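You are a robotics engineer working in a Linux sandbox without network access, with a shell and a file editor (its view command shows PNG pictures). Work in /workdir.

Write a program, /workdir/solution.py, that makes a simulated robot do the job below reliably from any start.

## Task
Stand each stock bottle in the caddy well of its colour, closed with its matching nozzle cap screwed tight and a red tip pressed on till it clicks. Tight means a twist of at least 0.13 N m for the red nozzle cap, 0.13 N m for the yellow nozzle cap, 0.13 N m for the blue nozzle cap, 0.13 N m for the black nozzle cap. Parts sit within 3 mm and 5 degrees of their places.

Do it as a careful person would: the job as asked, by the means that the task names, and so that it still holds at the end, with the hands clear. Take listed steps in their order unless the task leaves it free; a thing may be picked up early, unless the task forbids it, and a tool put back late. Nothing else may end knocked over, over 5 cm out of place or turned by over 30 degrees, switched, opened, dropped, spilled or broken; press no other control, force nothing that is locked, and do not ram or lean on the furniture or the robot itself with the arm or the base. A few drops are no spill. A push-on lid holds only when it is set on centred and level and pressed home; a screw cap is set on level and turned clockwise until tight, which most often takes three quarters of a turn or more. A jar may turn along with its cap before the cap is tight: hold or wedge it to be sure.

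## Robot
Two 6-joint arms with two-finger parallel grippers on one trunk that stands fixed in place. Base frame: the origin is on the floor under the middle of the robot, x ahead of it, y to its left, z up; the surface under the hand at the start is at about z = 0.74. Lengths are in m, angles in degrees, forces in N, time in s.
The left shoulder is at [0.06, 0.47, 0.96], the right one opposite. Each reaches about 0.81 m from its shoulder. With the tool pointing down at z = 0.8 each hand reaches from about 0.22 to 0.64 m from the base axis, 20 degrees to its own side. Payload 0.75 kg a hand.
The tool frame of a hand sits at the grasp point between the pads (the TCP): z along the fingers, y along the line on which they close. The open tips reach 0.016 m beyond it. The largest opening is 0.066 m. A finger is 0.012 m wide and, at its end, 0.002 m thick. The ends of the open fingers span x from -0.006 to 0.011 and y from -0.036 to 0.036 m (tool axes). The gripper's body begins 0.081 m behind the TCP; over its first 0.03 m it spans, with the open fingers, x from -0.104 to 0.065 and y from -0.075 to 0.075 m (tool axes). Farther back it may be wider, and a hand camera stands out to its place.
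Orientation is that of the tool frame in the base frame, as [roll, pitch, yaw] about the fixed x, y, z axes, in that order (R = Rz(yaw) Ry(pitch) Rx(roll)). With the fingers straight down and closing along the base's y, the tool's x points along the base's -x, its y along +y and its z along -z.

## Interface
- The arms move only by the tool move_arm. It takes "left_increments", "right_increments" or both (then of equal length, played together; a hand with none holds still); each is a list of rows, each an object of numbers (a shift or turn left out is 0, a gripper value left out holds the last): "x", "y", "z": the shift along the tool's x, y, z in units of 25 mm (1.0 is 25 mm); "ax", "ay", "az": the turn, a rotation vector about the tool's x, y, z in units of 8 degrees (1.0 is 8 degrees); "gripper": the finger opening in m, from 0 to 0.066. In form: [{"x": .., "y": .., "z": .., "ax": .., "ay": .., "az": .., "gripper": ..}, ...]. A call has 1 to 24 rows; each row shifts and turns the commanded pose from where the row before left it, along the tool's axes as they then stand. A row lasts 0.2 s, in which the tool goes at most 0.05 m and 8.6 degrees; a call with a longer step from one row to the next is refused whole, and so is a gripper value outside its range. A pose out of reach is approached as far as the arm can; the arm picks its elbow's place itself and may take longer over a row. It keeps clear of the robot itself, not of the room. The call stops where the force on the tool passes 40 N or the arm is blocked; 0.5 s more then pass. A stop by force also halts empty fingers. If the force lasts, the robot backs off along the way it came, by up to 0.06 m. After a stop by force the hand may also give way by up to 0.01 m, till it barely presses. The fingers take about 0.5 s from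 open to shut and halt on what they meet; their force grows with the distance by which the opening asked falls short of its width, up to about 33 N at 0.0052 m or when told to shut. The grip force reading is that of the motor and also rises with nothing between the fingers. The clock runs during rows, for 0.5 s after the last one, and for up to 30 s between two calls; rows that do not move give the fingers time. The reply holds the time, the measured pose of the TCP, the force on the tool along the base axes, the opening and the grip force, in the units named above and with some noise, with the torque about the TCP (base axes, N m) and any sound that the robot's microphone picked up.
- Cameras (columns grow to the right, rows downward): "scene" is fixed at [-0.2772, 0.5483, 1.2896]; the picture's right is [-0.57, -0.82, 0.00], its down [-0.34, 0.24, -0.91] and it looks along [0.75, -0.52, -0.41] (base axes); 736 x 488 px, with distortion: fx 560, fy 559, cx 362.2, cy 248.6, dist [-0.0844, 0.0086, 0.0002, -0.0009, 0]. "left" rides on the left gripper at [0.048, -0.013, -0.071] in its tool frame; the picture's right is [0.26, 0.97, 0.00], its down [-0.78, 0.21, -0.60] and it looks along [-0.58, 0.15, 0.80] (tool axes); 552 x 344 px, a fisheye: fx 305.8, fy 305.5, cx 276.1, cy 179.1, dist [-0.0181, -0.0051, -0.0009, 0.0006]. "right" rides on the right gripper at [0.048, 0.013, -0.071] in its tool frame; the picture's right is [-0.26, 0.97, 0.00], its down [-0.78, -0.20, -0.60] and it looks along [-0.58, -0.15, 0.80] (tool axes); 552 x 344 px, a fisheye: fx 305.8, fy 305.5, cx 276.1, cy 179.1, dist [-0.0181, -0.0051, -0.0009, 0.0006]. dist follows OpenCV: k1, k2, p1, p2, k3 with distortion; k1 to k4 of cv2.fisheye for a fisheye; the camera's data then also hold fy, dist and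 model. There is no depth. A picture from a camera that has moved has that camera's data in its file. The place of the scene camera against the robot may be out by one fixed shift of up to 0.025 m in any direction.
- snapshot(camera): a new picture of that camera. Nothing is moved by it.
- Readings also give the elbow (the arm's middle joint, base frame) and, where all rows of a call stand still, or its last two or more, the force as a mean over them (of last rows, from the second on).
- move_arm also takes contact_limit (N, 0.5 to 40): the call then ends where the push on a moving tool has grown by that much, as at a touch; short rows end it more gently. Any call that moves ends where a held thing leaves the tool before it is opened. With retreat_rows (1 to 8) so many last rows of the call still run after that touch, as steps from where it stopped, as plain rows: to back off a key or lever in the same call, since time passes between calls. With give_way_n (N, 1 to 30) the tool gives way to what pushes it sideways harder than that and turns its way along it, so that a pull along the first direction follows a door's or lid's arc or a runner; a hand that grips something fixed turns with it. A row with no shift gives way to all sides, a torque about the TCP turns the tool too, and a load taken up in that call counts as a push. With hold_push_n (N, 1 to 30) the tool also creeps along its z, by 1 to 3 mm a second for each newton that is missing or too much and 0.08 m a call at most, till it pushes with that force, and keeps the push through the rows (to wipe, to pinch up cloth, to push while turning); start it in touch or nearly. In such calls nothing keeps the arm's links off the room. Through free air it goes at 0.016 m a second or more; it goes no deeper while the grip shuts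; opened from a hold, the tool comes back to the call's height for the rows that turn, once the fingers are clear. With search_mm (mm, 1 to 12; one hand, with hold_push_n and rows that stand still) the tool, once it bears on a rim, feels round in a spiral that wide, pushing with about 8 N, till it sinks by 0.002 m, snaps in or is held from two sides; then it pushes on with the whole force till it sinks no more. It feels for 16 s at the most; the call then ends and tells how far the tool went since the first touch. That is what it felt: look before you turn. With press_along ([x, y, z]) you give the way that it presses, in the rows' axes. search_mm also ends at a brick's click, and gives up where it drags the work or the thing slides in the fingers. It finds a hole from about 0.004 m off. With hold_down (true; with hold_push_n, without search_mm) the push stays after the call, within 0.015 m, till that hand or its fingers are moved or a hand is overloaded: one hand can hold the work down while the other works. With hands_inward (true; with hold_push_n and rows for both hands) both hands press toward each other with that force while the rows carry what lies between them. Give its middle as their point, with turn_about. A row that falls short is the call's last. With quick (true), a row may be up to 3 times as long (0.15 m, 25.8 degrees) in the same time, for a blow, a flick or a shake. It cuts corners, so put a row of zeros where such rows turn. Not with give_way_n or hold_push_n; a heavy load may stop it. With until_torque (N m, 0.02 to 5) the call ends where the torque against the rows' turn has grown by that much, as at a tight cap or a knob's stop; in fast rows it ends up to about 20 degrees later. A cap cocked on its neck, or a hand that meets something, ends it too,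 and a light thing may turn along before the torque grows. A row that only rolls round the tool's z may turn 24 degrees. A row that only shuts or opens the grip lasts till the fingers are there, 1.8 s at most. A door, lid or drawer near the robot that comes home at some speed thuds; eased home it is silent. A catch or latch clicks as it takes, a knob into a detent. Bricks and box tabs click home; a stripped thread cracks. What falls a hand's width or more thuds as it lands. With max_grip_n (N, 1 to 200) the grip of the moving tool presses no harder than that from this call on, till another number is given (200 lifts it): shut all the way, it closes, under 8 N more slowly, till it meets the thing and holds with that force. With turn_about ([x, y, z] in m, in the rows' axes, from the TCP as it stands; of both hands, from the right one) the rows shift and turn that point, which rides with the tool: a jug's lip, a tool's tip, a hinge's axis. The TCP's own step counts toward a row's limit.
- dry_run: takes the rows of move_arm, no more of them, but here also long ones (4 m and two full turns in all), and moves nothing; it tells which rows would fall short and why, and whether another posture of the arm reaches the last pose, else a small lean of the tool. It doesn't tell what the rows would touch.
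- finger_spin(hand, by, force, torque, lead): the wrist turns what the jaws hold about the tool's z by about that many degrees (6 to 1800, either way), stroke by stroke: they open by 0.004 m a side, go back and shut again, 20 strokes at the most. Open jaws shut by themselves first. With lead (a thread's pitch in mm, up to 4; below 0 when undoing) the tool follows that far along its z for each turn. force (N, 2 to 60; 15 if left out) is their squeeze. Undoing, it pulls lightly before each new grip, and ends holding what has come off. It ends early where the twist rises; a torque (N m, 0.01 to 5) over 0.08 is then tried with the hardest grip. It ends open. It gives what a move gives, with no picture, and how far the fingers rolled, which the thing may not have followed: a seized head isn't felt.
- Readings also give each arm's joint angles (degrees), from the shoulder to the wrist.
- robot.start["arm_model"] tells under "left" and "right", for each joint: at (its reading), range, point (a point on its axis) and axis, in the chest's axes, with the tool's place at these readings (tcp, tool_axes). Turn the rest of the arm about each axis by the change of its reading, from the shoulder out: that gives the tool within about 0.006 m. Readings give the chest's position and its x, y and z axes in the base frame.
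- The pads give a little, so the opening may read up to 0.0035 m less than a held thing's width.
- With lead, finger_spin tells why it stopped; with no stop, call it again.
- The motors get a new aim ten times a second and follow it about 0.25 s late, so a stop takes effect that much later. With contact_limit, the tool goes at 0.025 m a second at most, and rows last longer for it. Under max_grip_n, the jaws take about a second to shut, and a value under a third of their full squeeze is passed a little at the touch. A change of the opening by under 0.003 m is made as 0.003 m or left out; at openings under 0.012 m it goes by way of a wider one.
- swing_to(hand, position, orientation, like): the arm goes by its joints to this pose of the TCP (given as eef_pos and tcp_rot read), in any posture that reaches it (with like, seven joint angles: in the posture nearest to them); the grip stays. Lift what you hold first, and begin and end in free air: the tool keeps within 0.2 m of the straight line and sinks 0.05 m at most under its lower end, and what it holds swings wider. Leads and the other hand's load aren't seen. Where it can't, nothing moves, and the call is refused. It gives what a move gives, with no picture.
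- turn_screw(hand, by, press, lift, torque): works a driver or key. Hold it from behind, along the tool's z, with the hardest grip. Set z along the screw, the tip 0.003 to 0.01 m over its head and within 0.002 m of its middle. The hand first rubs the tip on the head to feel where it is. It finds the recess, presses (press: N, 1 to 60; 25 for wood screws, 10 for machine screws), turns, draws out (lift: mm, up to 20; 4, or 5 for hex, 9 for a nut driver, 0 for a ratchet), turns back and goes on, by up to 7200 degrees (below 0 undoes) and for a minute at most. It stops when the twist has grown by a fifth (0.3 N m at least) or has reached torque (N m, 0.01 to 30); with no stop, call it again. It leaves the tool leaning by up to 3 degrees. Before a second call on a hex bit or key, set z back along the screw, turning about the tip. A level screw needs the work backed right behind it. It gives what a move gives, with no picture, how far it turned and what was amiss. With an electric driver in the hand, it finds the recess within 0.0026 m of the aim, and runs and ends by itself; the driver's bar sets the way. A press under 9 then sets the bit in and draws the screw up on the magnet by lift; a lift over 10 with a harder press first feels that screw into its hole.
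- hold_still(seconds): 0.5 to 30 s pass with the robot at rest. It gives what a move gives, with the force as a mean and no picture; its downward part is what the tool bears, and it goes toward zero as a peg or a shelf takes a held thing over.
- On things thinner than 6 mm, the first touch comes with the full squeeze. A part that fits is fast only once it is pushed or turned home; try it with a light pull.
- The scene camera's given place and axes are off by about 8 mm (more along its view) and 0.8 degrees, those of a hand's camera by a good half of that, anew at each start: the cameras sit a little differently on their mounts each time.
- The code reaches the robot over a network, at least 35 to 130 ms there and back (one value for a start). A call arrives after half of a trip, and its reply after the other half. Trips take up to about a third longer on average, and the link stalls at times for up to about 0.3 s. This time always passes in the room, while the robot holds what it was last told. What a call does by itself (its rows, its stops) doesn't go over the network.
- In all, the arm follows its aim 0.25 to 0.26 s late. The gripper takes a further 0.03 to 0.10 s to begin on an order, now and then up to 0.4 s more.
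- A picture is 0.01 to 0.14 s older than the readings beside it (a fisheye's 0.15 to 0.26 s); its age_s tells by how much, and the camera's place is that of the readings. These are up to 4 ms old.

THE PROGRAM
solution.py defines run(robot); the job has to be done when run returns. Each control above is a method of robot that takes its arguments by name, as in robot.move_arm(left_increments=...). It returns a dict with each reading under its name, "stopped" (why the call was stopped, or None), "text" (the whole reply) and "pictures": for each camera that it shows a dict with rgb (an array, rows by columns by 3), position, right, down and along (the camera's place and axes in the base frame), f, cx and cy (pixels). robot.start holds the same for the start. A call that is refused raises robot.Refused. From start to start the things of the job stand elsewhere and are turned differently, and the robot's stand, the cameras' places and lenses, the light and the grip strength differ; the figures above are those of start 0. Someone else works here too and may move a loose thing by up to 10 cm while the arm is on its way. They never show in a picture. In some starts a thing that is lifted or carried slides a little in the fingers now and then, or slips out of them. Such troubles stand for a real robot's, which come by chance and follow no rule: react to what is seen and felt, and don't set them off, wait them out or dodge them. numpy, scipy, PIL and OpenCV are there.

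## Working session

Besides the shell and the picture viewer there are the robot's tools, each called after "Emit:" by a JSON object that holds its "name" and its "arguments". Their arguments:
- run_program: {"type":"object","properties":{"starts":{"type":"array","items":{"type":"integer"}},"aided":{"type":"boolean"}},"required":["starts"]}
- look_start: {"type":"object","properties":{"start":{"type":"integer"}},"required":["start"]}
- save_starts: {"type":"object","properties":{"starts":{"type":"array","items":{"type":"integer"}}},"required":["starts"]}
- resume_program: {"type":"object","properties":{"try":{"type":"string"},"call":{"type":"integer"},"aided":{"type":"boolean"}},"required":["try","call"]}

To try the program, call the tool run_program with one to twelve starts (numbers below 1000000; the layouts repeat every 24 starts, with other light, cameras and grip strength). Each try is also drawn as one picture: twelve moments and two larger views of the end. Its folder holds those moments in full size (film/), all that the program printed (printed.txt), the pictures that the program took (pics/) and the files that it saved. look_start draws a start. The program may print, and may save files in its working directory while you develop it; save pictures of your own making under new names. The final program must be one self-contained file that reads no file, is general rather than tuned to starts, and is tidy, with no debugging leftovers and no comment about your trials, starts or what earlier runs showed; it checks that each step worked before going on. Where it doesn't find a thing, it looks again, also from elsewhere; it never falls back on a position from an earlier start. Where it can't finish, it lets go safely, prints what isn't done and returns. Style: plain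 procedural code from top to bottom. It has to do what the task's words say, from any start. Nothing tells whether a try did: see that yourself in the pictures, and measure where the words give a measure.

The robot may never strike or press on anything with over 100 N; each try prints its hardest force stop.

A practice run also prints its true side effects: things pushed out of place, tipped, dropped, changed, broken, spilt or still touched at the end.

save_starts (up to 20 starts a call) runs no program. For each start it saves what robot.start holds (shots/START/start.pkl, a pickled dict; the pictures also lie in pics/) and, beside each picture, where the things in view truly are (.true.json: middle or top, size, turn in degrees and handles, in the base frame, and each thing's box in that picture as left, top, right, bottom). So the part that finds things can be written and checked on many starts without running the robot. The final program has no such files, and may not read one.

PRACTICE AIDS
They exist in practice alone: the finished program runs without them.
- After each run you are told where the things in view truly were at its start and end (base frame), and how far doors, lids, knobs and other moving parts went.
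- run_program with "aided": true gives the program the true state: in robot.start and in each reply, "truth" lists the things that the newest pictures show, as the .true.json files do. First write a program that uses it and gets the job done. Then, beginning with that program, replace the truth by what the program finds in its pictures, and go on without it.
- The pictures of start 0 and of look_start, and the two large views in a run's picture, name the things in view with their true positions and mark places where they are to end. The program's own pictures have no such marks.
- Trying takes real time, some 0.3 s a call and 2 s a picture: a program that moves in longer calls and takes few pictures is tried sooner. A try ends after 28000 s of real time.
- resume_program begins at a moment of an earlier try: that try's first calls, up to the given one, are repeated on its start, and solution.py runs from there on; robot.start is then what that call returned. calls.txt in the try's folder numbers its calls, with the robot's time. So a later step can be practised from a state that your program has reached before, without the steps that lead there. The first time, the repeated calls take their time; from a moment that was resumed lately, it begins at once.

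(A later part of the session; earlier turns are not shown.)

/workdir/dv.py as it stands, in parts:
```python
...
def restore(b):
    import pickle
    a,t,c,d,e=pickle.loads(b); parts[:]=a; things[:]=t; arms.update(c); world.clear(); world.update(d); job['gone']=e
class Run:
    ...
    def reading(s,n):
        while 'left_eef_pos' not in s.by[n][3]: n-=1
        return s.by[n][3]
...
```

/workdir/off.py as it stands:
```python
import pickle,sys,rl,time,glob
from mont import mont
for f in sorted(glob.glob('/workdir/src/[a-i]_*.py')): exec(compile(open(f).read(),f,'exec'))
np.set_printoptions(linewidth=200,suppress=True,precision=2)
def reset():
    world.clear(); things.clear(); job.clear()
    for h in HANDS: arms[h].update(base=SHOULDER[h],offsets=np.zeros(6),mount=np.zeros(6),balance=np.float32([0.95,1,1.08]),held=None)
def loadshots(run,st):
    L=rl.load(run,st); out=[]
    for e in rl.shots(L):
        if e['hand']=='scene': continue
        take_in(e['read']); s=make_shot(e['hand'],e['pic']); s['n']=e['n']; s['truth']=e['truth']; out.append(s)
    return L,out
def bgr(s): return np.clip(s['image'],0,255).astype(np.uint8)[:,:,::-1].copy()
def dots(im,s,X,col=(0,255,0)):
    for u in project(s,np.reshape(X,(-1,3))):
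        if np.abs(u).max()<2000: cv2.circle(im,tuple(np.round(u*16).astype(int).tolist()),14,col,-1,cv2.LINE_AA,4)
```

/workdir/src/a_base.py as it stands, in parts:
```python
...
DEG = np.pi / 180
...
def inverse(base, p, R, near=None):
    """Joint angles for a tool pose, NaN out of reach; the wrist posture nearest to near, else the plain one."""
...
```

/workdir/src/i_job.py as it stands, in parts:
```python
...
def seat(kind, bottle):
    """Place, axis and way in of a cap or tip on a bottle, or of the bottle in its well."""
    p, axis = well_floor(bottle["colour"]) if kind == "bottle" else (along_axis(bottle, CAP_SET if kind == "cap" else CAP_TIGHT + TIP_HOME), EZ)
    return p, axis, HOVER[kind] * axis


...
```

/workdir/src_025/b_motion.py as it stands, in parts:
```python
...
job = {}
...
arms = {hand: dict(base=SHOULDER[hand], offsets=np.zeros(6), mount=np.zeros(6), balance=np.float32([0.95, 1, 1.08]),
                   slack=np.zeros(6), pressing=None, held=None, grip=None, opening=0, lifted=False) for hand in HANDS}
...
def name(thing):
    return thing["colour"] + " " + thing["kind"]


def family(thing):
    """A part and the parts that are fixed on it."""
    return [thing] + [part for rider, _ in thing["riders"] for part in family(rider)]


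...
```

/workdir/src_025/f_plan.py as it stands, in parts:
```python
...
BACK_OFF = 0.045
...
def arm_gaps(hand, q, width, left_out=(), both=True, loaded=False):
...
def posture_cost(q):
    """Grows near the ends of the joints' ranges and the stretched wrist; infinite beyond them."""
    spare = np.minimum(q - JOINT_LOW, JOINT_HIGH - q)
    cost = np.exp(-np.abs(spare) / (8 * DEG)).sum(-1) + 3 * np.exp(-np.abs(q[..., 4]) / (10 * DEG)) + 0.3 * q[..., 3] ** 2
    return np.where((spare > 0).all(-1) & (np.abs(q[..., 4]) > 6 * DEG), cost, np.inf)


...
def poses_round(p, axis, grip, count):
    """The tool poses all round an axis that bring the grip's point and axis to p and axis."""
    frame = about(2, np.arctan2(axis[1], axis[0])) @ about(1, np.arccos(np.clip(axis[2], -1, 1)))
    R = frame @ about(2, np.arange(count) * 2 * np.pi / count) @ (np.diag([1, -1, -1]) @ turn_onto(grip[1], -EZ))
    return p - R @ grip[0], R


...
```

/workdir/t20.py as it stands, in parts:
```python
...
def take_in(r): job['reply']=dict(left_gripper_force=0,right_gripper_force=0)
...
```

```bash
cd /workdir && cat src/e_things.py
```

```text
# ---------------------------------------------------------------- finding the parts

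def along_axis(thing, height):
    return thing["p"] + height * thing["axis"]


def middle(thing):
    return along_axis(thing, BODY[thing["kind"]] / 2)


def length(thing):
    return PROFILE[thing["kind"]][-1, 0]


def hull_points(thing, count=16):
    rings = [ring_directions(count) * radius + EZ * height for height, radius in PROFILE[thing["kind"]][1:-1]]
    return thing["p"] + np.vstack(rings) @ turn_onto(EZ, thing["axis"]).T


def beyond_edge(fixture, half, points):
    return (np.abs((points - world[fixture][0]) @ world[fixture][1])[..., :2] - half).max(-1)


def ground(points):
    return np.where(beyond_edge("board", BOARD_HALF, points) < 0, BOARD_Z, TABLE_Z)


def resting_height(kind, axis):
    """How high the middle of a part with this axis is over its lowest point."""
    height, radius = PROFILE[kind].T
    return np.max((BODY[kind] / 2 - height) * axis[2] + radius * norm(axis[:2]))


def outline(thing, eye, spacing):
    """The outline of a part as seen from eye: points, tangents, outward directions, and which bound its colour."""
    profile, a = PROFILE[thing["kind"]], thing["axis"]
    level = (eye - thing["p"]) @ a
    toward = eye - along_axis(thing, level)
    frame = np.array([unit(toward), np.cross(a, unit(toward)), a])
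    view = (eye - thing["p"]) @ frame.T
    normals = unit(np.diff(profile, axis=0)) * [1, -1]
    limits = normals[:, 0] * profile[:-1, 1] - normals[:, 1] * (level - profile[:-1, 0])
    parts = []
    for k, ((sideways, upward), (height, radius)) in enumerate(zip(normals, profile)):
        if abs(limits[k]) < sideways * view[0]:
            for angle in np.arccos(limits[k] / (sideways * view[0])) * np.array([1, -1]):
                out = np.array([np.cos(angle), np.sin(angle), 0])
                points, tangents = line_points(*[z * EZ + r * out for z, r in profile[k:k + 2]], spacing)
                parts.append((points, tangents, 0 * points + sideways * out + upward * EZ))
        if radius > 0:
            out = ring_directions(int(2 * np.pi * radius / spacing) + 6)
            below, above = (normals[j, 0] * view[0] * out[:, 0] > limits[j] for j in (k - 1, k))
            painted = thing["kind"] == "bottle" and abs(height - BODY["bottle"]) < 1e-6
            out, mean = out[above if painted else below != above], (0, 1) if painted else normals[k - 1] + normals[k]
            parts.append((height * EZ + radius * out, np.cross(EZ, out), mean[0] * out + mean[1] * EZ))
    points, tangents, outward = map(np.vstack, zip(*parts))
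    rays = points[:, None] + unit(view - points)[:, None] * np.linspace(-2, 2, 20)[:, None] * RADIUS[thing["kind"]]
    within = norm(rays[..., :2]) < np.interp(rays[..., 2], *profile[1:-1].T, left=0, right=0) - 0.0008
    shown = ~within.any(1) | ((outward[:, 2] == 1) & (outward[:, 0] == 0))
    coloured = (points[:, 2] < BODY["bottle"] + 1e-6)[shown]
    return thing["p"] + points[shown] @ frame, tangents[shown] @ frame, outward[shown] @ frame, coloured


def view_of(thing, shot):
    """The clear view of a shot, without what stands between the camera and this part."""
    clear, (p, R) = shot["clear"].copy(), world["caddy"]
    for other in other_things(thing):
        if norm(middle(other) - shot["at"]) < norm(middle(thing) - shot["at"]):
            blot(clear, shot, hull_points(other), 1)
    ends = (np.array([middle(thing), shot["at"]]) - p) @ R
    if not ((ends > [*CADDY_HALF, 0]).all(0).any() or (ends[:, :2] < -CADDY_HALF).all(0).any()):
        blot(clear, shot, caddy_corners(), 1)
    return clear


def thing_misses(thing, shot, clear, reach):
    """The edge misses along a part's outline; also which points bound its colour, its contrast there, and how fully each point counts."""
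    radius, pixel = RADIUS[thing["kind"]], norm(middle(thing) - shot["at"]) / shot["focus"][0]
    points, along, outward, coloured = outline(thing, shot["at"], max(3.5 * pixel, radius / 8))
    worth = np.minimum(1.4 * norm(project(shot, points + pixel * along) - project(shot, points)), 1)
    J, miss, weight = edge_misses(shot, points, along, outward, reach, middle(thing), shot["maps"][thing["colour"]], clear,
                                  np.where(coloured, 0.25, 0.6), radius / pixel * (0.35 if thing["kind"] == "bottle" else 0.05))
    inner, outer = (project(shot, points + share * radius * unit(outward)) for share in (-0.35, 0.3))
    contrast = sample(shot["maps"][thing["colour"]], inner) * sample(clear, inner) - sample(shot["maps"][thing["colour"]], outer)
    sunk = (beyond_edge("caddy", CADDY_HALF, points) < 0) & ((points - world["caddy"][0]) @ world["caddy"][1][:, 2] < 0.004)
    return J, miss, np.where(sunk, -1, weight), coloured, contrast, worth


def views_of(thing, shots, most=8):
    """The nearest shots that show some of the part, each with its clear view."""
    views = []
    for shot in sorted(shots, key=lambda shot: norm(middle(thing) - shot["at"])):
        pixels = project(shot, hull_points(thing, 8))
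        if len(views) < most and sample(shot["clear"], pixels).mean() > 0.1:
            clear = view_of(thing, shot)
            if sample(clear, pixels).mean() > 0.1:
                views.append((shot, clear))
    return views


def reach_for(thing, shot, slack):
    """The pixels within which to seek the edges of a part that may be off by slack."""
    return int(min(3 + slack * shot["focus"][0] / norm(middle(thing) - shot["at"]), 40))


def fit(thing, views, spread, frame=np.eye(3), slack=0.005):
    """The part moved to where its outline meets the edges in the views, with how well they agree then.

    spread tells how far it may shift and turn along the axes of frame, slack how far off the edges may be at first.
    """
    thing, total, axes = dict(thing, agreement=0, contrast=0, evidence=0, match=0, shown=0), np.zeros(6), np.kron(np.eye(2), frame)
    if not views:
        return thing
    for share in (1, 0.7, 0.5, 0.3, 0.15, 0):
        reaches = [reach_for(thing, shot, share * slack) for shot, _ in views]
        blocks = [thing_misses(thing, *view, reach) for view, reach in zip(views, reaches)]
        J, miss, weight, coloured, contrast, worth = map(np.concatenate, zip(*blocks))
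        change = robust_step(J @ axes, miss, weight, np.array(spread), -total, max(reaches))
        total += change
        thing["p"], thing["axis"] = shifted((thing["p"], thing["axis"]), axes @ change, middle(thing))
    left, shown = miss - J @ axes @ change, weight >= 0
    met = np.clip(weight / 0.5, 0, 1) * np.exp(-0.5 * (left / 1.3) ** 2)
    thing["shown"] = shown.sum()
    thing["match"] = np.sum((weight > 0.12) & (np.abs(left) < 2)) / (shown.sum() + 5)
    thing["agreement"] = met[shown & coloured].sum() / (np.sum(shown & coloured) + 5)
    thing["contrast"] = contrast[shown & coloured].sum() / (np.sum(shown & coloured) + 5)
    thing["evidence"] = (met - 0.4 + (contrast - 0.2) * coloured)[shown] @ worth[shown]
    return thing


def levelled(thing):
    """The part standing or lying flat on board or table under its middle."""
    kind, axis = thing["kind"], thing["axis"]
    flat = EZ if axis[2] > 0.7 else unit(unit(axis * [1, 1, 0]) - EZ * 0.05 * (kind == "tip"))
    centre = np.r_[middle(thing)[:2], ground(middle(thing)) + resting_height(kind, flat)]
    return dict(thing, p=centre - flat * BODY[kind] / 2, axis=flat)


def rested(thing):
    """The part laid exactly on board or table, if it stands or lies flat there."""
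    level = levelled(thing)
    near = angle_between(thing["axis"], level["axis"]) < (10 if thing["kind"] == "tip" else 5) * DEG
    return level if near and norm(middle(level) - middle(thing)) < 0.004 else thing


def votes(maps, points):
    """How much the points look like the colour, over the shots that show them."""
    seen = sum(sample(image, project(shot, points)) for shot, image in maps)
    return seen[..., 0] / (seen[..., 1] + 0.3)


def likely_poses(part, shots, centre, extent):
    """A few poses, well apart, in which the part would fill a patch of its colour and no more."""
    kind, radius, half, maps = part["kind"], RADIUS[part["kind"]], BODY[part["kind"]] / 2, []
    for shot in shots:
        clear = shot["clear"].copy()
        for corners in [caddy_corners()] + [hull_points(other) for other in other_things(part)]:
            blot(clear, shot, corners, 1)
        maps.append((shot, np.dstack([shot["maps"][part["colour"]] * clear, clear])))
    grid = np.stack(np.meshgrid(*[np.arange(c - e, c + e, 0.45 * radius) for c, e in zip(centre[:2], extent)], [0.0]), -1)[:, :, 0]
    grid[..., 2] = ground(grid)
    allowed = (beyond_edge("caddy", CADDY_HALF, grid) > 0.5 * radius) & (grid[..., 0] > world["board"][0][0] - 0.21)
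    ring = ring_directions(6)
    inner = np.vstack([0.55 * radius * ring[k::2] + z * half * EZ for k, z in ((0, -0.75), (1, 0), (0, 0.75))])
    outer = np.vstack([1.7 * radius * ring[k::2] + z * half * EZ for k, z in ((0, -0.5), (1, 0.5))]
                      + [0.5 * radius * ring[::2] + z * (half + 0.7 * radius) * EZ for z in (-1, 1)])
    found = []
    for tilt in {"bottle": (0, 50, 90), "cap": (0, 20, 90, 140), "tip": (0, 55, 93, 130)}[kind]:
        axes = np.sin(tilt * DEG) * ring_directions(16 if tilt else 1) + np.cos(tilt * DEG) * EZ
        places = grid + resting_height(kind, axes[0]) * EZ
        near = votes(maps, places)
        standing_out = (near - cv2.blur(near, (11, 11))) * allowed
        standing_out *= standing_out > 0.5 * cv2.dilate(standing_out, np.ones((7, 7)))
        places = places.reshape(-1, 3)[np.argsort(-standing_out.ravel())[:400]]
        turns = np.array([turn_onto(EZ, axis).T for axis in axes])
        fills, spills = (votes(maps, places[:, None, None] + points @ turns).mean(-1) for points in (inner, outer))
        scores = (fills - 0.9 * spills).ravel()
        for _ in range(3 if tilt else 6):
            best = scores.argmax()
            place, axis = places[best // len(axes)], axes[best % len(axes)]
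            found.append((scores[best], dict(part, p=place - half * axis, axis=axis)))
            scores[np.repeat(norm(places - place) < (2 if tilt else 0.8) * radius, len(axes))] = -1
    top = max(score for score, _ in found)
    return [pose for score, pose in found if score > max(0.08, 0.5 * top)]


def turned_round(thing):
    """The part as it would lie with its ends exchanged."""
    axis = thing["axis"] * [-1, -1, 1 if is_flat(thing) else -1]
    return dict(thing, p=middle(thing) - axis * BODY[thing["kind"]] / 2, axis=axis)


def is_flat(thing):
    return abs(thing["axis"][2]) < 0.06 or thing["axis"][2] > 0.999


def refit(thing, shots):
    """The best fit of a part that rests at its place or, if it fits poorly there, a little beside it."""
    spread = [0.005, 0.005, 0.0003, 0.005, 0.005, 0.3] if is_flat(thing) else [0.004, 0.004, 0.001, 0.04, 0.04, 0.2]
    best = fit(thing, views_of(thing, shots), spread, slack=0.006)
    if best["shown"] > 15 and best["match"] < 0.75:
        for shift in np.vstack([0.007 * ring_directions(6), 0.015 * ring_directions(12)]):
            guess = dict(thing, p=thing["p"] + shift)
            seen = fit(guess, views_of(guess, shots), spread)
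            if seen["evidence"] > best["evidence"] + 3 and seen["match"] > max(best["match"], 0.6):
                best = seen
    return best


def likelier(tilted, level):
    """A part is taken to be tilted only if that fits clearly better."""
    return level if level["evidence"] > tilted["evidence"] - 0.1 * abs(tilted["evidence"]) else tilted


def best_fit(thing, shots, slack):
    """The best of the fits for a part as guessed, level, on the other side of the board's edge and, if it lies, the other way round."""
    views, lying, flat = views_of(thing, shots), abs(thing["axis"][2]) < 0.7 and thing["kind"] != "cap", is_flat(thing)
    spread = [0.01, 0.01, 0.0005, 0.01, 0.01, 0.3] if flat else [0.01, 0.01, 0.002, 0.1, 0.1, 0.3]
    fits = [fit(thing, views, spread, slack=slack)]
    if flat and abs(beyond_edge("board", BOARD_HALF, middle(fits[0]))) < RADIUS[thing["kind"]]:
        level = middle(thing)[2] - resting_height(thing["kind"], thing["axis"])
        step = (BOARD_Z - TABLE_Z) * np.sign(BOARD_Z + TABLE_Z - 2 * level)
        fits.append(fit(dict(fits[0], p=fits[0]["p"] + step * EZ), views, spread, slack=slack))
        fits = [max(fits, key=lambda entry: entry["evidence"])]
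    if lying:
        fits.append(fit(turned_round(fits[0]), views, spread, slack=0.003))
    best = max(fits, key=lambda entry: entry["evidence"])
    return rested(best) if flat else likelier(best, best_fit(levelled(best), shots, slack))


def well_floor(colour):
    p, R = world["caddy"]
    return p + R @ (WELLS[COLOURS.index(colour)] - WELL_DEPTH * EZ), R[:, 2]


def perches(part):
    """The places and axes off the ground that a part may have: in a well, on a neck or on a nozzle."""
    if part["kind"] == "bottle":
        return [well_floor(colour) for colour in COLOURS]
    below, height = ("bottle", CAP_SET) if part["kind"] == "cap" else ("cap", TIP_HOME + 0.003)
    return [(along_axis(thing, height), thing["axis"]) for thing in things if thing["kind"] == below and thing["axis"][2] > 0.9 and not thing["riders"]]


def plausible(thing, least=0.6):
    """Seen from above a bottle shows little of its colour, so edges all along its outline make up for that."""
    return thing["agreement"] + max(thing["match"] - 0.7, 0) > least and thing["contrast"] > (0.08 if thing["match"] > 0.8 else 0.15)


def search(part, shots, centres, extent, least=0.6):
    """The part where the shots show it best within regions round these centres, or None."""
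    poses = [pose for centre in centres for pose in likely_poses(part, shots, centre, extent)]
    poses += [dict(part, p=p, axis=axis) for p, axis in perches(part)]
    if "p" in part:
        poses.append(refit(part, shots))
    fits = [best_fit(pose, shots, 0.6 * RADIUS[part["kind"]]) for pose in poses]
    found = max((entry for entry in fits if plausible(entry, least)), key=lambda entry: entry["evidence"], default=None)
    return found and best_fit(found, shots, 0.002)
```

```bash
cd /workdir && cat dv.py; cat exp/dbg.py | head -120; tail -22 runs/027_start1162/trace.txt | cut -c1-200
```

```text
from off import *
def restore(b):
    import pickle
    a,t,c,d,e=pickle.loads(b); parts[:]=a; things[:]=t; arms.update(c); world.clear(); world.update(d); job['gone']=e
class Run:
    def __init__(s,run,st):
        s.L=rl.load(run,st,decode=False); s.by={e[0]:e for e in s.L if not e[1].startswith('note')}
        s.fits=[e for e in s.L if e[1]=='note:fit']; s.states=[e for e in s.L if e[1]=='note:state']
    def reading(s,n):
        while 'left_eef_pos' not in s.by[n][3]: n-=1
        return s.by[n][3]
    def shot(s,n):
        (h,p),=s.by[n][3]['pictures'].items(); p=dict(p,rgb=cv2.imdecode(p['rgb'],1)[:,:,::-1].copy())
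        keep={k:dict(v) for k,v in arms.items()}
        for a in arms.values(): a['held']=None
        take_in(s.reading(n)); x=prepare(make_shot(h,p)); x['n']=n; x['truth']=s.by[n][3].get('truth')
        for k in keep: arms[k].update(keep[k])
        return x
    def state(s,n,fn=None):
        e=[e for e in s.states if e[0]<=n and (fn is None or e[2]['fn']==fn)][-1]; restore(e[2]['state']); take_in(s.reading(e[0])); return e
def crop(s,fs,n=400,zoom=.6,mask=False):
    if isinstance(fs,dict): fs=[fs]
    u=project(s,np.vstack([hull_points(f) for f in fs])); c=(u.min(0)+u.max(0))/2; h=max((u.max(0)-u.min(0)).max()*zoom,20); k=n/2/h
    im=bgr(s)
    if mask: im=(im*(0.6+0.4*s['clear'][...,None])).astype(np.uint8)
    im=cv2.warpAffine(im,np.array([[k,0,n/2-k*c[0]],[0,k,n/2-k*c[1]]]),(n,n),flags=cv2.INTER_CUBIC)
    for f in fs:
        for p in project(s,outline(f,s['at'],RADIUS[f['kind']]/6)[0]): cv2.circle(im,tuple(np.round((p-c)*k+n/2).astype(int).tolist()),1,(0,255,0),-1)
    return im
def tr(s,kind=None):
    return [(t['name'],np.round(np.array(t.get('centre',t.get('top')))*1000,1).tolist(),t.get('tilt')) for t in s['truth'] or [] if kind is None or kind in t['name']]
def commanded(r,hand):
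    """commanded joint angles after each call (valid until the first stop)"""
    p,R=read_pose(r.by[0][3],hand); out={}; q=read_joints(r.by[0][3],hand)
    for n in sorted(r.by):
        e=r.by[n]; rows=e[2].get(hand+'_increments')
        if not rows: continue
        for w in rows:
            p=p+R@np.array([w.get(k,0) for k in 'xyz'])*.025; R=R@turn(np.array([w.get(k,0) for k in('ax','ay','az')])*8*DEG)
        rd=read_joints(e[3],hand)
        if e[3]['stopped']: p,R=read_pose(e[3],hand)
        out[n]=(inverse(SHOULDER[hand],p,R,rd),rd)
    return out
# ---- development wrapper: logs state and fits
import copy as _cp, base64 as _b64, zlib as _z, traceback as _tb
np.set_printoptions(linewidth=200,suppress=True,precision=1)
_G=globals(); _depth=[0]; _nt=[0]; _MAXT=8; _tr=open('trace.txt','w')
def _state(): return _pk.dumps((parts,things,arms,world,job.get('gone')))
def _say(*a): print('%d %.0f'%(job['robot']._n-1,job['reply']['t']),'.'*_depth[0],*a,file=_tr,flush=True)
def _short(x):
    if isinstance(x,dict) and 'kind' in x: return name(x)+str(x['number'])
    if isinstance(x,str): return x
    return ''
def _wrap(n,after=None,state=True):
    f=_G[n]
    def g(*a,**k):
        if state: job['robot'].note('state',fn=n,state=_state()); _say(n,*[s for s in map(_short,a) if s]); _depth[0]+=1
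        try: r=f(*a,**k)
        except (RuntimeError,ValueError) as e:
            if not hasattr(e,'told'):
                e.told=1; _say('!!',e,_tb.format_exc()[-900:] if isinstance(e,ValueError) else ''); _nt[0]+=1
                if _nt[0]>=_MAXT: raise KeyError('too many troubles')
            raise
        finally: _depth[0]-=state
        if after: after(r,*a,**k)
        return r
    _G[n]=g
def _fit(r,t,views,spread,frame=np.eye(3),slack=.005):
    if _quiet[0]: return
    job['robot'].note('fit',before={k:t[k] for k in('kind','colour','number','p','axis')},after={k:v for k,v in r.items() if k!='riders'},shots=[s.get('n') for s,_ in views],ats=[s['at'] for s,_ in views],spread=spread,frame=frame,state=_state())
    _say(' fit',name(t),[s.get('n') for s,_ in views],'d',(middle(r)-middle(t))@frame*1000,'%.1f'%(angle_between(r['axis'],t['axis'])/DEG),'m%.2f a%.2f c%.2f'%(r['match'],r['agreement'],r['contrast']))
_quiet=[0]
def _hush(n):
    f=_G[n]
    def g(*a,**k):
        _quiet[0]+=1
        try: return f(*a,**k)
        finally: _quiet[0]-=1
    _G[n]=g
_wrap('fit',_fit,False); _hush('take_stock'); _hush('search')
_wrap('take_shot',lambda r,h:r.update(n=job['robot']._n-1),False)
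_plan={}
_wrap('plan_grasp',lambda r,*a,**k:_plan.update(r),False)
def _desc(h,t):
    g=arms[h]['grip']; return '[%d. %d. %.1f %.0f]'%((([.0034,0,_plan['depth']]-g[0])@g[1])*1000,np.arctan2(g[1][0],-g[1][2])/DEG,_plan['depth']*1000,_plan['opening']*1000)
def _F(h): r=job['reply']; return 'F%s o%.1f %s %s'%(np.array(r[h+'_contact_force']),r[h+'_opening']*1000,r['stopped'] or '',r.get('heard',''))
_wrap('shut_on',lambda r,h,t,o:_say(' shut',h,_desc(h,t),'cost %.1f'%_plan['cost'],'e',(tool_pose(h)[0]-_plan['p'])*1000,_F(h),job['reply'][h+'_gripper_force']),False)
_wrap('bear_down',lambda r,h,p,R,ax,d,f:_say(' bear',f,'e',(tool_pose(h)[0]-p)*1000,'%.1f'%(norm(turn_vector(tool_pose(h)[1]@R.T))/DEG),_F(h)),False)
_wrap('come_near',lambda r,h,p,R,w:_say(' near e',(tool_pose(h)[0]-p-w)*1000,'%.1f'%(norm(turn_vector(tool_pose(h)[1]@R.T))/DEG),_F(h)),False)
_wrap('spin_cap',lambda r,c,by,f,**k:_say(' spin %.0f turned %.0f'%(by,c['turned']),'T',job['reply']['right_torque'][2],'e',(tool_pose('right')[0]-c['p']-.018*EZ)*1000,_F('right')[:50]),False)
_wrap('twist',lambda r:_say(' twist %.2f'%r),False)
_wrap('fit_caddy',lambda r,s,*a:_say(' caddy',[x.get('n') for x in s],(r[0][0]-world['caddy'][0])*1000,'%.2f'%r[1]),False)
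_wrap('absent',lambda r,p,s:r and _say(' ABSENT',name(p)),False)
_wrap('take_stock',lambda r,s:_say(' stock missing',[name(p) for p in parts if not known(p)]))
_hush('check_grip'); _g={}
def _cg(h,shots,f=check_grip):
    g=arms[h]['grip']; f(h,shots); n=arms[h]['grip']; t=arms[h]['held']; c=BODY[t['kind']]/2
    _say(' grip',name(t),[s.get('n') for s in shots],'unchanged' if n is g else ((n[0]+c*n[1]-g[0]-c*g[1])*1000,round(angle_between(n[1],g[1])/DEG,1)))
check_grip=_cg
_hush('has_slid')
def _hs(h,shots,f=has_slid):
    job['robot'].note('state',fn='has_slid',state=_state(),shots=[s.get('n') for s in shots]); t=arms[h]['held']; m,a=middle(t),t['axis']; r=f(h,shots)
    if r: _say(' SLID',name(t),[s.get('n') for s in shots],(middle(t)-m)*1000,'%.0f'%(angle_between(a,t['axis'])/DEG))
    return r
has_slid=_hs
def _lu(h,base,shots,f=line_up):
    job['robot'].note('state',fn='line_up',state=_state(),shots=[s.get('n') for s in shots]); t=arms[h]['held']; a=(t['p'],base['p'],shots[-1]['at']); _fp.clear(); r=f(h,base,shots); shots=max(_fp,key=lambda e:e[0])[2]
    _say(' line_up held',(t['p']-a[0])*1000,'base',(base['p']-a[1])*1000,'side',(shots[-1]['at']-a[2])*1000,r,[round(e[0]) for e in _fp]); return r
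line_up=_lu; _fp=[]
_wrap('fit_pair',lambda r,*a:_fp.append(r),False)
_wrap('settle',lambda r,h,p,R,*a:norm(tool_pose(h)[0]-p)>.002 and _say(' UNSETTLED',(tool_pose(h)[0]-p)*1000,_F(h)),False)
for _n in 'survey seek close_bottle bring_to_station grasp set_down set_cap_on screw_tight press_tip_on aim side_shots stand_in_well lay_aside lay_handier free_hands let_go swing_caddy work'.split(): _wrap(_n)
_run=run
def run(robot):
    robot=_Log(robot)
    try:
        if 'RESUME' not in _G: _run(robot)
        else:
            a,b,c,d,e=_pk.loads(_z.decompress(_b64.b64decode(RESUME))); parts[:]=a; things[:]=b; arms.update(c); world.update(d); job.update(robot=robot,gone=e,swings=0); take_in(robot.start)
            try: resumed()
            except RuntimeError as t: print('Trouble',t)
    except Exception: print(_tb.format_exc()[-900:])
    job['robot'].note('state',fn='end',state=_state()); print('END t=%.0f'%job['reply']['t'],sum(p['done'] for p in parts),'of 4')
72 173 ..  caddy [67, 71] [-0.7 -0.7  0.1] 0.88
72 173 ..  caddy [71] [ 0. -0. -0.] 0.87
72 173 ..  grip black bottle [67, 71] (array([ 0.5,  0.1, -1. ]), np.float64(1.1))
75 179 .  near e [ 0.1  0.1 -0.6] 0.5 F[-0.7 -0.8 -5.4] o49.6  
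76 181 .  bear () e [ 0.4 -0.6 29.6] 0.4 F[-4.3 -2.7 -0.2] o49.6  
77 184 .  bear (2, 4, 4) e [-0.7  0.5 -2.9] 0.7 F[-1.2  0.1  4.1] o49.6  
77 184 . let_go right
80 188  free_hands
82 194  stand_in_well blue bottle2
82 194 . grasp blue bottle2
86 201 ..  fit blue bottle [86] d [ 0.6 -0.2  0. ] 0.1 m0.92 a0.71 c0.50
91 208 ..  shut left [130. -40. 6.0 65] cost 1.0 e [2.5 0.1 0.4] F[ 1.8 -1.2  0.2] o49.6   33.0
92 210 . aim left blue bottle2
92 210 .. !! there is no way to put the blue bottle in its place 
92 210  free_hands
92 210 . lay_aside left
92 210 .. set_down left
96 217 ... side_shots left
101 228 ...  grip blue bottle [96] (array([-1.1,  0.4, -2.8]), np.float64(0.6))
107 237 ...  near e [-0.5 -0.1  1.2] 0.3 F[-0.2  0.7 -4.7] o49.6  
108 239 ...  bear (1, 2.5, 2.5) e [ 1.5 -0.4  3.3] 0.7 F[ 1.2 -3.1  6.5] o49.6  
108 239 ... let_go left
```

```bash
cd /workdir && cat > t70.py <<'E'
from dv import *
for st in (1114,1162):
    r=Run(27,st)
    for e in r.states:
        if e[2]['fn']=='aim': last=e
    restore(last[2]['state']); job['robot']=None; take_in(r.reading(last[0]))
    h='left'; arm=arms[h]; t=arm['held']; print(name(t),arm['grip'])
    p,axis,rise=seat('bottle',t)
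    at,R=poses_round(p,axis,arm['grip'],36)
    base=arm['base']; q=inverse(base,at,R); up=inverse(base,at+rise,R,q); back=inverse(base,at-BACK_OFF*R[...,2],R,q)
    for k in range(36):
        if np.isfinite(q[k]).all():
            print(k,np.round(q[k]/DEG),[round(float(posture_cost(s[k])),1) for s in (q,up,back)],[np.round(arm_gaps(h,s[k],w,family(t),False)*1000).astype(int)[1:].min() if np.isfinite(s[k]).all() else None for s,w in((q,.065),(q,.05),(up,.05),(back,.065))], np.round(up[k]/DEG))
E
./py t70.py
```

```text
blue bottle (array([0.09, 0.  , 0.1 ]), array([-0.64,  0.  , -0.77]))
28 [-42.  65.  22. -20.  57.  32.] [inf, inf, 0.3] [np.int64(32), np.int64(32), None, np.int64(63)] [-42.  nan  nan  nan  nan  nan]
29 [-44.  60.  32. -12.  49.  19.] [0.6, inf, 0.2] [np.int64(27), np.int64(28), None, np.int64(58)] [-44.  nan  nan  nan  nan  nan]
30 [-46.  59.  35.  -2.  46.   3.] [0.5, inf, 0.1] [np.int64(21), np.int64(24), np.int64(40), np.int64(52)] [-46.  61.  20.  -1.  60.   2.]
31 [-48.  59.  34.   9.  48. -14.] [0.6, inf, 0.1] [np.int64(17), np.int64(21), np.int64(38), np.int64(46)] [-48.  64.  14.   7.  63. -11.]
32 [-51.  63.  27.  18.  54. -28.] [1.1, inf, 0.2] [np.int64(13), np.int64(18), None, np.int64(39)] [-51.  nan  nan  nan  nan  nan]
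blue bottle (array([0.09, 0.  , 0.1 ]), array([-0.64, -0.  , -0.77]))
28 [-43.  61.  30. -16.  52.  25.] [0.8, inf, 0.2] [np.int64(29), np.int64(29), None, np.int64(60)] [-43.  nan  nan  nan  nan  nan]
29 [-45.  59.  35.  -6.  47.  10.] [0.5, inf, 0.1] [np.int64(23), np.int64(25), np.int64(42), np.int64(55)] [-45.  61.  18.  -5.  61.   8.]
30 [-47.  58.  35.   4.  46.  -7.] [0.5, inf, 0.1] [np.int64(18), np.int64(22), np.int64(39), np.int64(49)] [-48.  60.  20.   4.  60.  -5.]
31 [-50.  61.  31.  14.  50. -22.] [0.7, inf, 0.2] [np.int64(15), np.int64(20), None, np.int64(42)] [-50.  nan  nan  nan  nan  nan]
32 [-52.  68.  16.  21.  61. -33.] [inf, inf, 0.3] [np.int64(10), np.int64(16), None, np.int64(36)] [-52.  nan  nan  nan  nan  nan]
```

```bash
cd /workdir && grep -h "Trouble\|Given up\|Not done" runs/02[1245]_*/printed.txt | sed -E 's/(red|yellow|blue|black) //g' | sort | uniq -c | sort -rn; grep -l "no way to put" runs/*/printed.txt; cat t20.py
```

```text
     12 Trouble: the cap is not where it was.
     11 Trouble: the bottle has slipped out of the fingers.
      9 Trouble: there is no way to take the tip.
      4 Trouble: it found no way there; nothing moved.
      3 Not done: the bottle.
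      2 Trouble: the tip is not where it was.
      2 Trouble: the tip has slipped out of the fingers.
      2 Trouble: the fingers have missed the tip.
      2 Trouble: the bottle is not where it was.
      1 Trouble: there is no way to put the bottle in its place.
      1 Trouble: the cap has slipped out of the fingers.
      1 Trouble: the cap has jammed on the neck.
runs/017_start97/printed.txt
runs/022_start181/printed.txt
runs/027_start1114/printed.txt
runs/027_start1162/printed.txt
# planning dry run with a perfect robot
exec(open('off.py').read())
import traceback
G=globals(); clock=[0.0]; VERB='-v' in sys.argv; stat={}
def setq(hand,q):
    arms[hand]['read']=q-arms[hand]['offsets']
    a=arms[hand]
    if a['held']:
        p,R=tool_pose(hand); put(a['held'],p+R@a['grip'][0],R@a['grip'][1])
def follow(hand,path,lead=1,touching=False,**o):
    require(np.isfinite(path).all(),'reach'); require(((path>JOINT_LOW-.01)&(path<JOINT_HIGH+.01)).all(),'joint limit %s'%(np.array(path)[-1]/DEG))
    clock[0]+=len(path)*.2+.7
    if 'until_torque' in o or (touching and stat.get('spun',0)>0 and hand=='right'): stat['spun']=stat.get('spun',0)+(path[-1][5]-joints(hand)[5])/DEG
    if not touching: setq(hand,path[-1])
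    job['reply']=dict(stopped=None,left_gripper_force=0,right_gripper_force=0,right_torque=[0,0,.3*(stat.get('spun',0)>440)]); job['heard']='snap'; return job['reply']
def press(hand,steps,**o):
    q=joints(hand); P=[]
    for p,R,f in steps: q=inverse(arms[hand]['base'],p,R,q); P.append(q)
    r=follow(hand,np.array(P),touching=True,**o); setq(hand,q); return r
def twist(): return job['reply']['right_torque'][2]
def set_fingers(hand,w):
    clock[0]+=1; p,R=tool_pose(hand)
    if w==0:
        t=min(things,key=lambda t:part_gap(p+R[:,2]*.01,t['kind'],t['p'],t['axis'])+(.01 if t['kind']=='bottle' else 0)); w=2*RADIUS[t['kind']]-.001 if sys._getframe(1).f_code.co_name!='swing_caddy' else WALL
        if t['kind']!='cap': stat['spun']=0
    arms[hand]['width']=w
def look(hand): clock[0]+=1.2; stat['looks']=stat.get('looks',0)+1; return dict(at=np.zeros(3))
def fit(t,*a,**k): return dict(t,match=1,shown=99,evidence=50)
def line_up(*a): return True
def has_slid(*a): return False
def uncovering_shot(h,s): return s
def wait(*a): return job['reply']
def check_done(s): pass
def undisturbed(): return True
def refit(t,*a): return fit(t)
def views_of(*a): return []
def fit_caddy(*a): return world['caddy'],1
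def survey(*a): return []
def prepare(s): return s
def calibrate(s): return True
def take_stock(s): pass
def find_caddy(s): pass
def take_in(r): job['reply']=dict(left_gripper_force=0,right_gripper_force=0)
def get_bearings(): return []
def wrapf(n,fmt):
    f=G[n]
    def g(*a,**k):
        t0=time.process_time(); r=f(*a,**k); stat[n]=stat.get(n,0)+time.process_time()-t0; s=fmt(r,*a,**k)
        if s: out.append(s)
        return r
    G[n]=g
last={}
wrapf('plan_grasp',lambda r,*a,**k:last.update(r))
wrapf('shut_on',lambda r,h,t,o:'%s%s:%s%d/%d=%.0f'%(t['colour'][:3] if t['kind']=='bottle' else '',t['kind'][0],h[0].upper(),(([.0034,0,last['depth']]-arms[h]['grip'][0])@arms[h]['grip'][1])*1000+.5,np.round(np.arctan2(arms[h]['grip'][1][0],-arms[h]['grip'][1][2])/DEG),last['cost']))
wrapf('set_down',lambda r,h,p,a:'@%d,%d'%(p[0]*1000,p[1]*1000))
wrapf('swing_caddy',lambda r,h,p,R,*a:'SWING%s%.0f'%(h[0],np.arccos(-R[2,2])/DEG)); wrapf('plan_pinch',lambda r,*a:'pinch%.1f'%r[0])
wrapf('side_shots',lambda r,*a:'' if r else 'NOSIDE')
wrapf('lay_handier',lambda r,*a:'RELAY' if r else 'norelay')
def _nw(r,h,a,b):
    if r is not None: return ''
    lo=family(arms[h]['held']) if arms[h]['held'] else ()
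    g=arm_gaps(h,np.array([a,b]),arms[h]['width'],lo,loaded=bool(lo))
    return 'NOWAY(%s %s %s %s %s %s)'%(h,sys._getframe(2).f_code.co_name,sys._getframe(3).f_code.co_name,g.argmin(1),np.round(g.min(1)*1000),np.round(np.array([a,b])/DEG).tolist()) if VERB else 'NOWAY'
wrapf('find_way',_nw)
wrapf('stand_in_well',lambda r,*a:'\n   ')
wrapf('plan_station',lambda *a:''); wrapf('plan_view',lambda *a:'')
class Rb: start=None; Refused=KeyError
for st in [int(a) for a in sys.argv[1:] if a!='-v']:
    reset(); w,a,_=pickle.load(open(f'/tmp/c{st}.pkl','rb')); world.update(w); out=[]; clock[0]=0; stat.clear()
    for p in parts: p.update(riders=[],done=False,turned=0,troubles=0); p.pop('p',None)
    for t in pickle.load(open(f'/tmp/th{st}.pkl','rb')): note_found(parts[t['number']],rested(t))
    for h in HANDS: arms[h].update(read=inverse(SHOULDER[h],np.array(PARKING[h]),tool_axes(0,0,0)),width=OPEN,lifted=False)
    t0=time.process_time()
    try: run(Rb)
    except Exception: traceback.print_exc()
    print(st,'L%d'%(st%24),'done %d'%sum(p['done'] for p in parts),'sim %.0f cpu %.0f'%(clock[0],time.process_time()-t0),{k:round(v) for k,v in stat.items() if k in('looks','plan_grasp','find_way','plan_station','plan_view')},'\n   ',' '.join(out).rstrip(),flush=True)
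```

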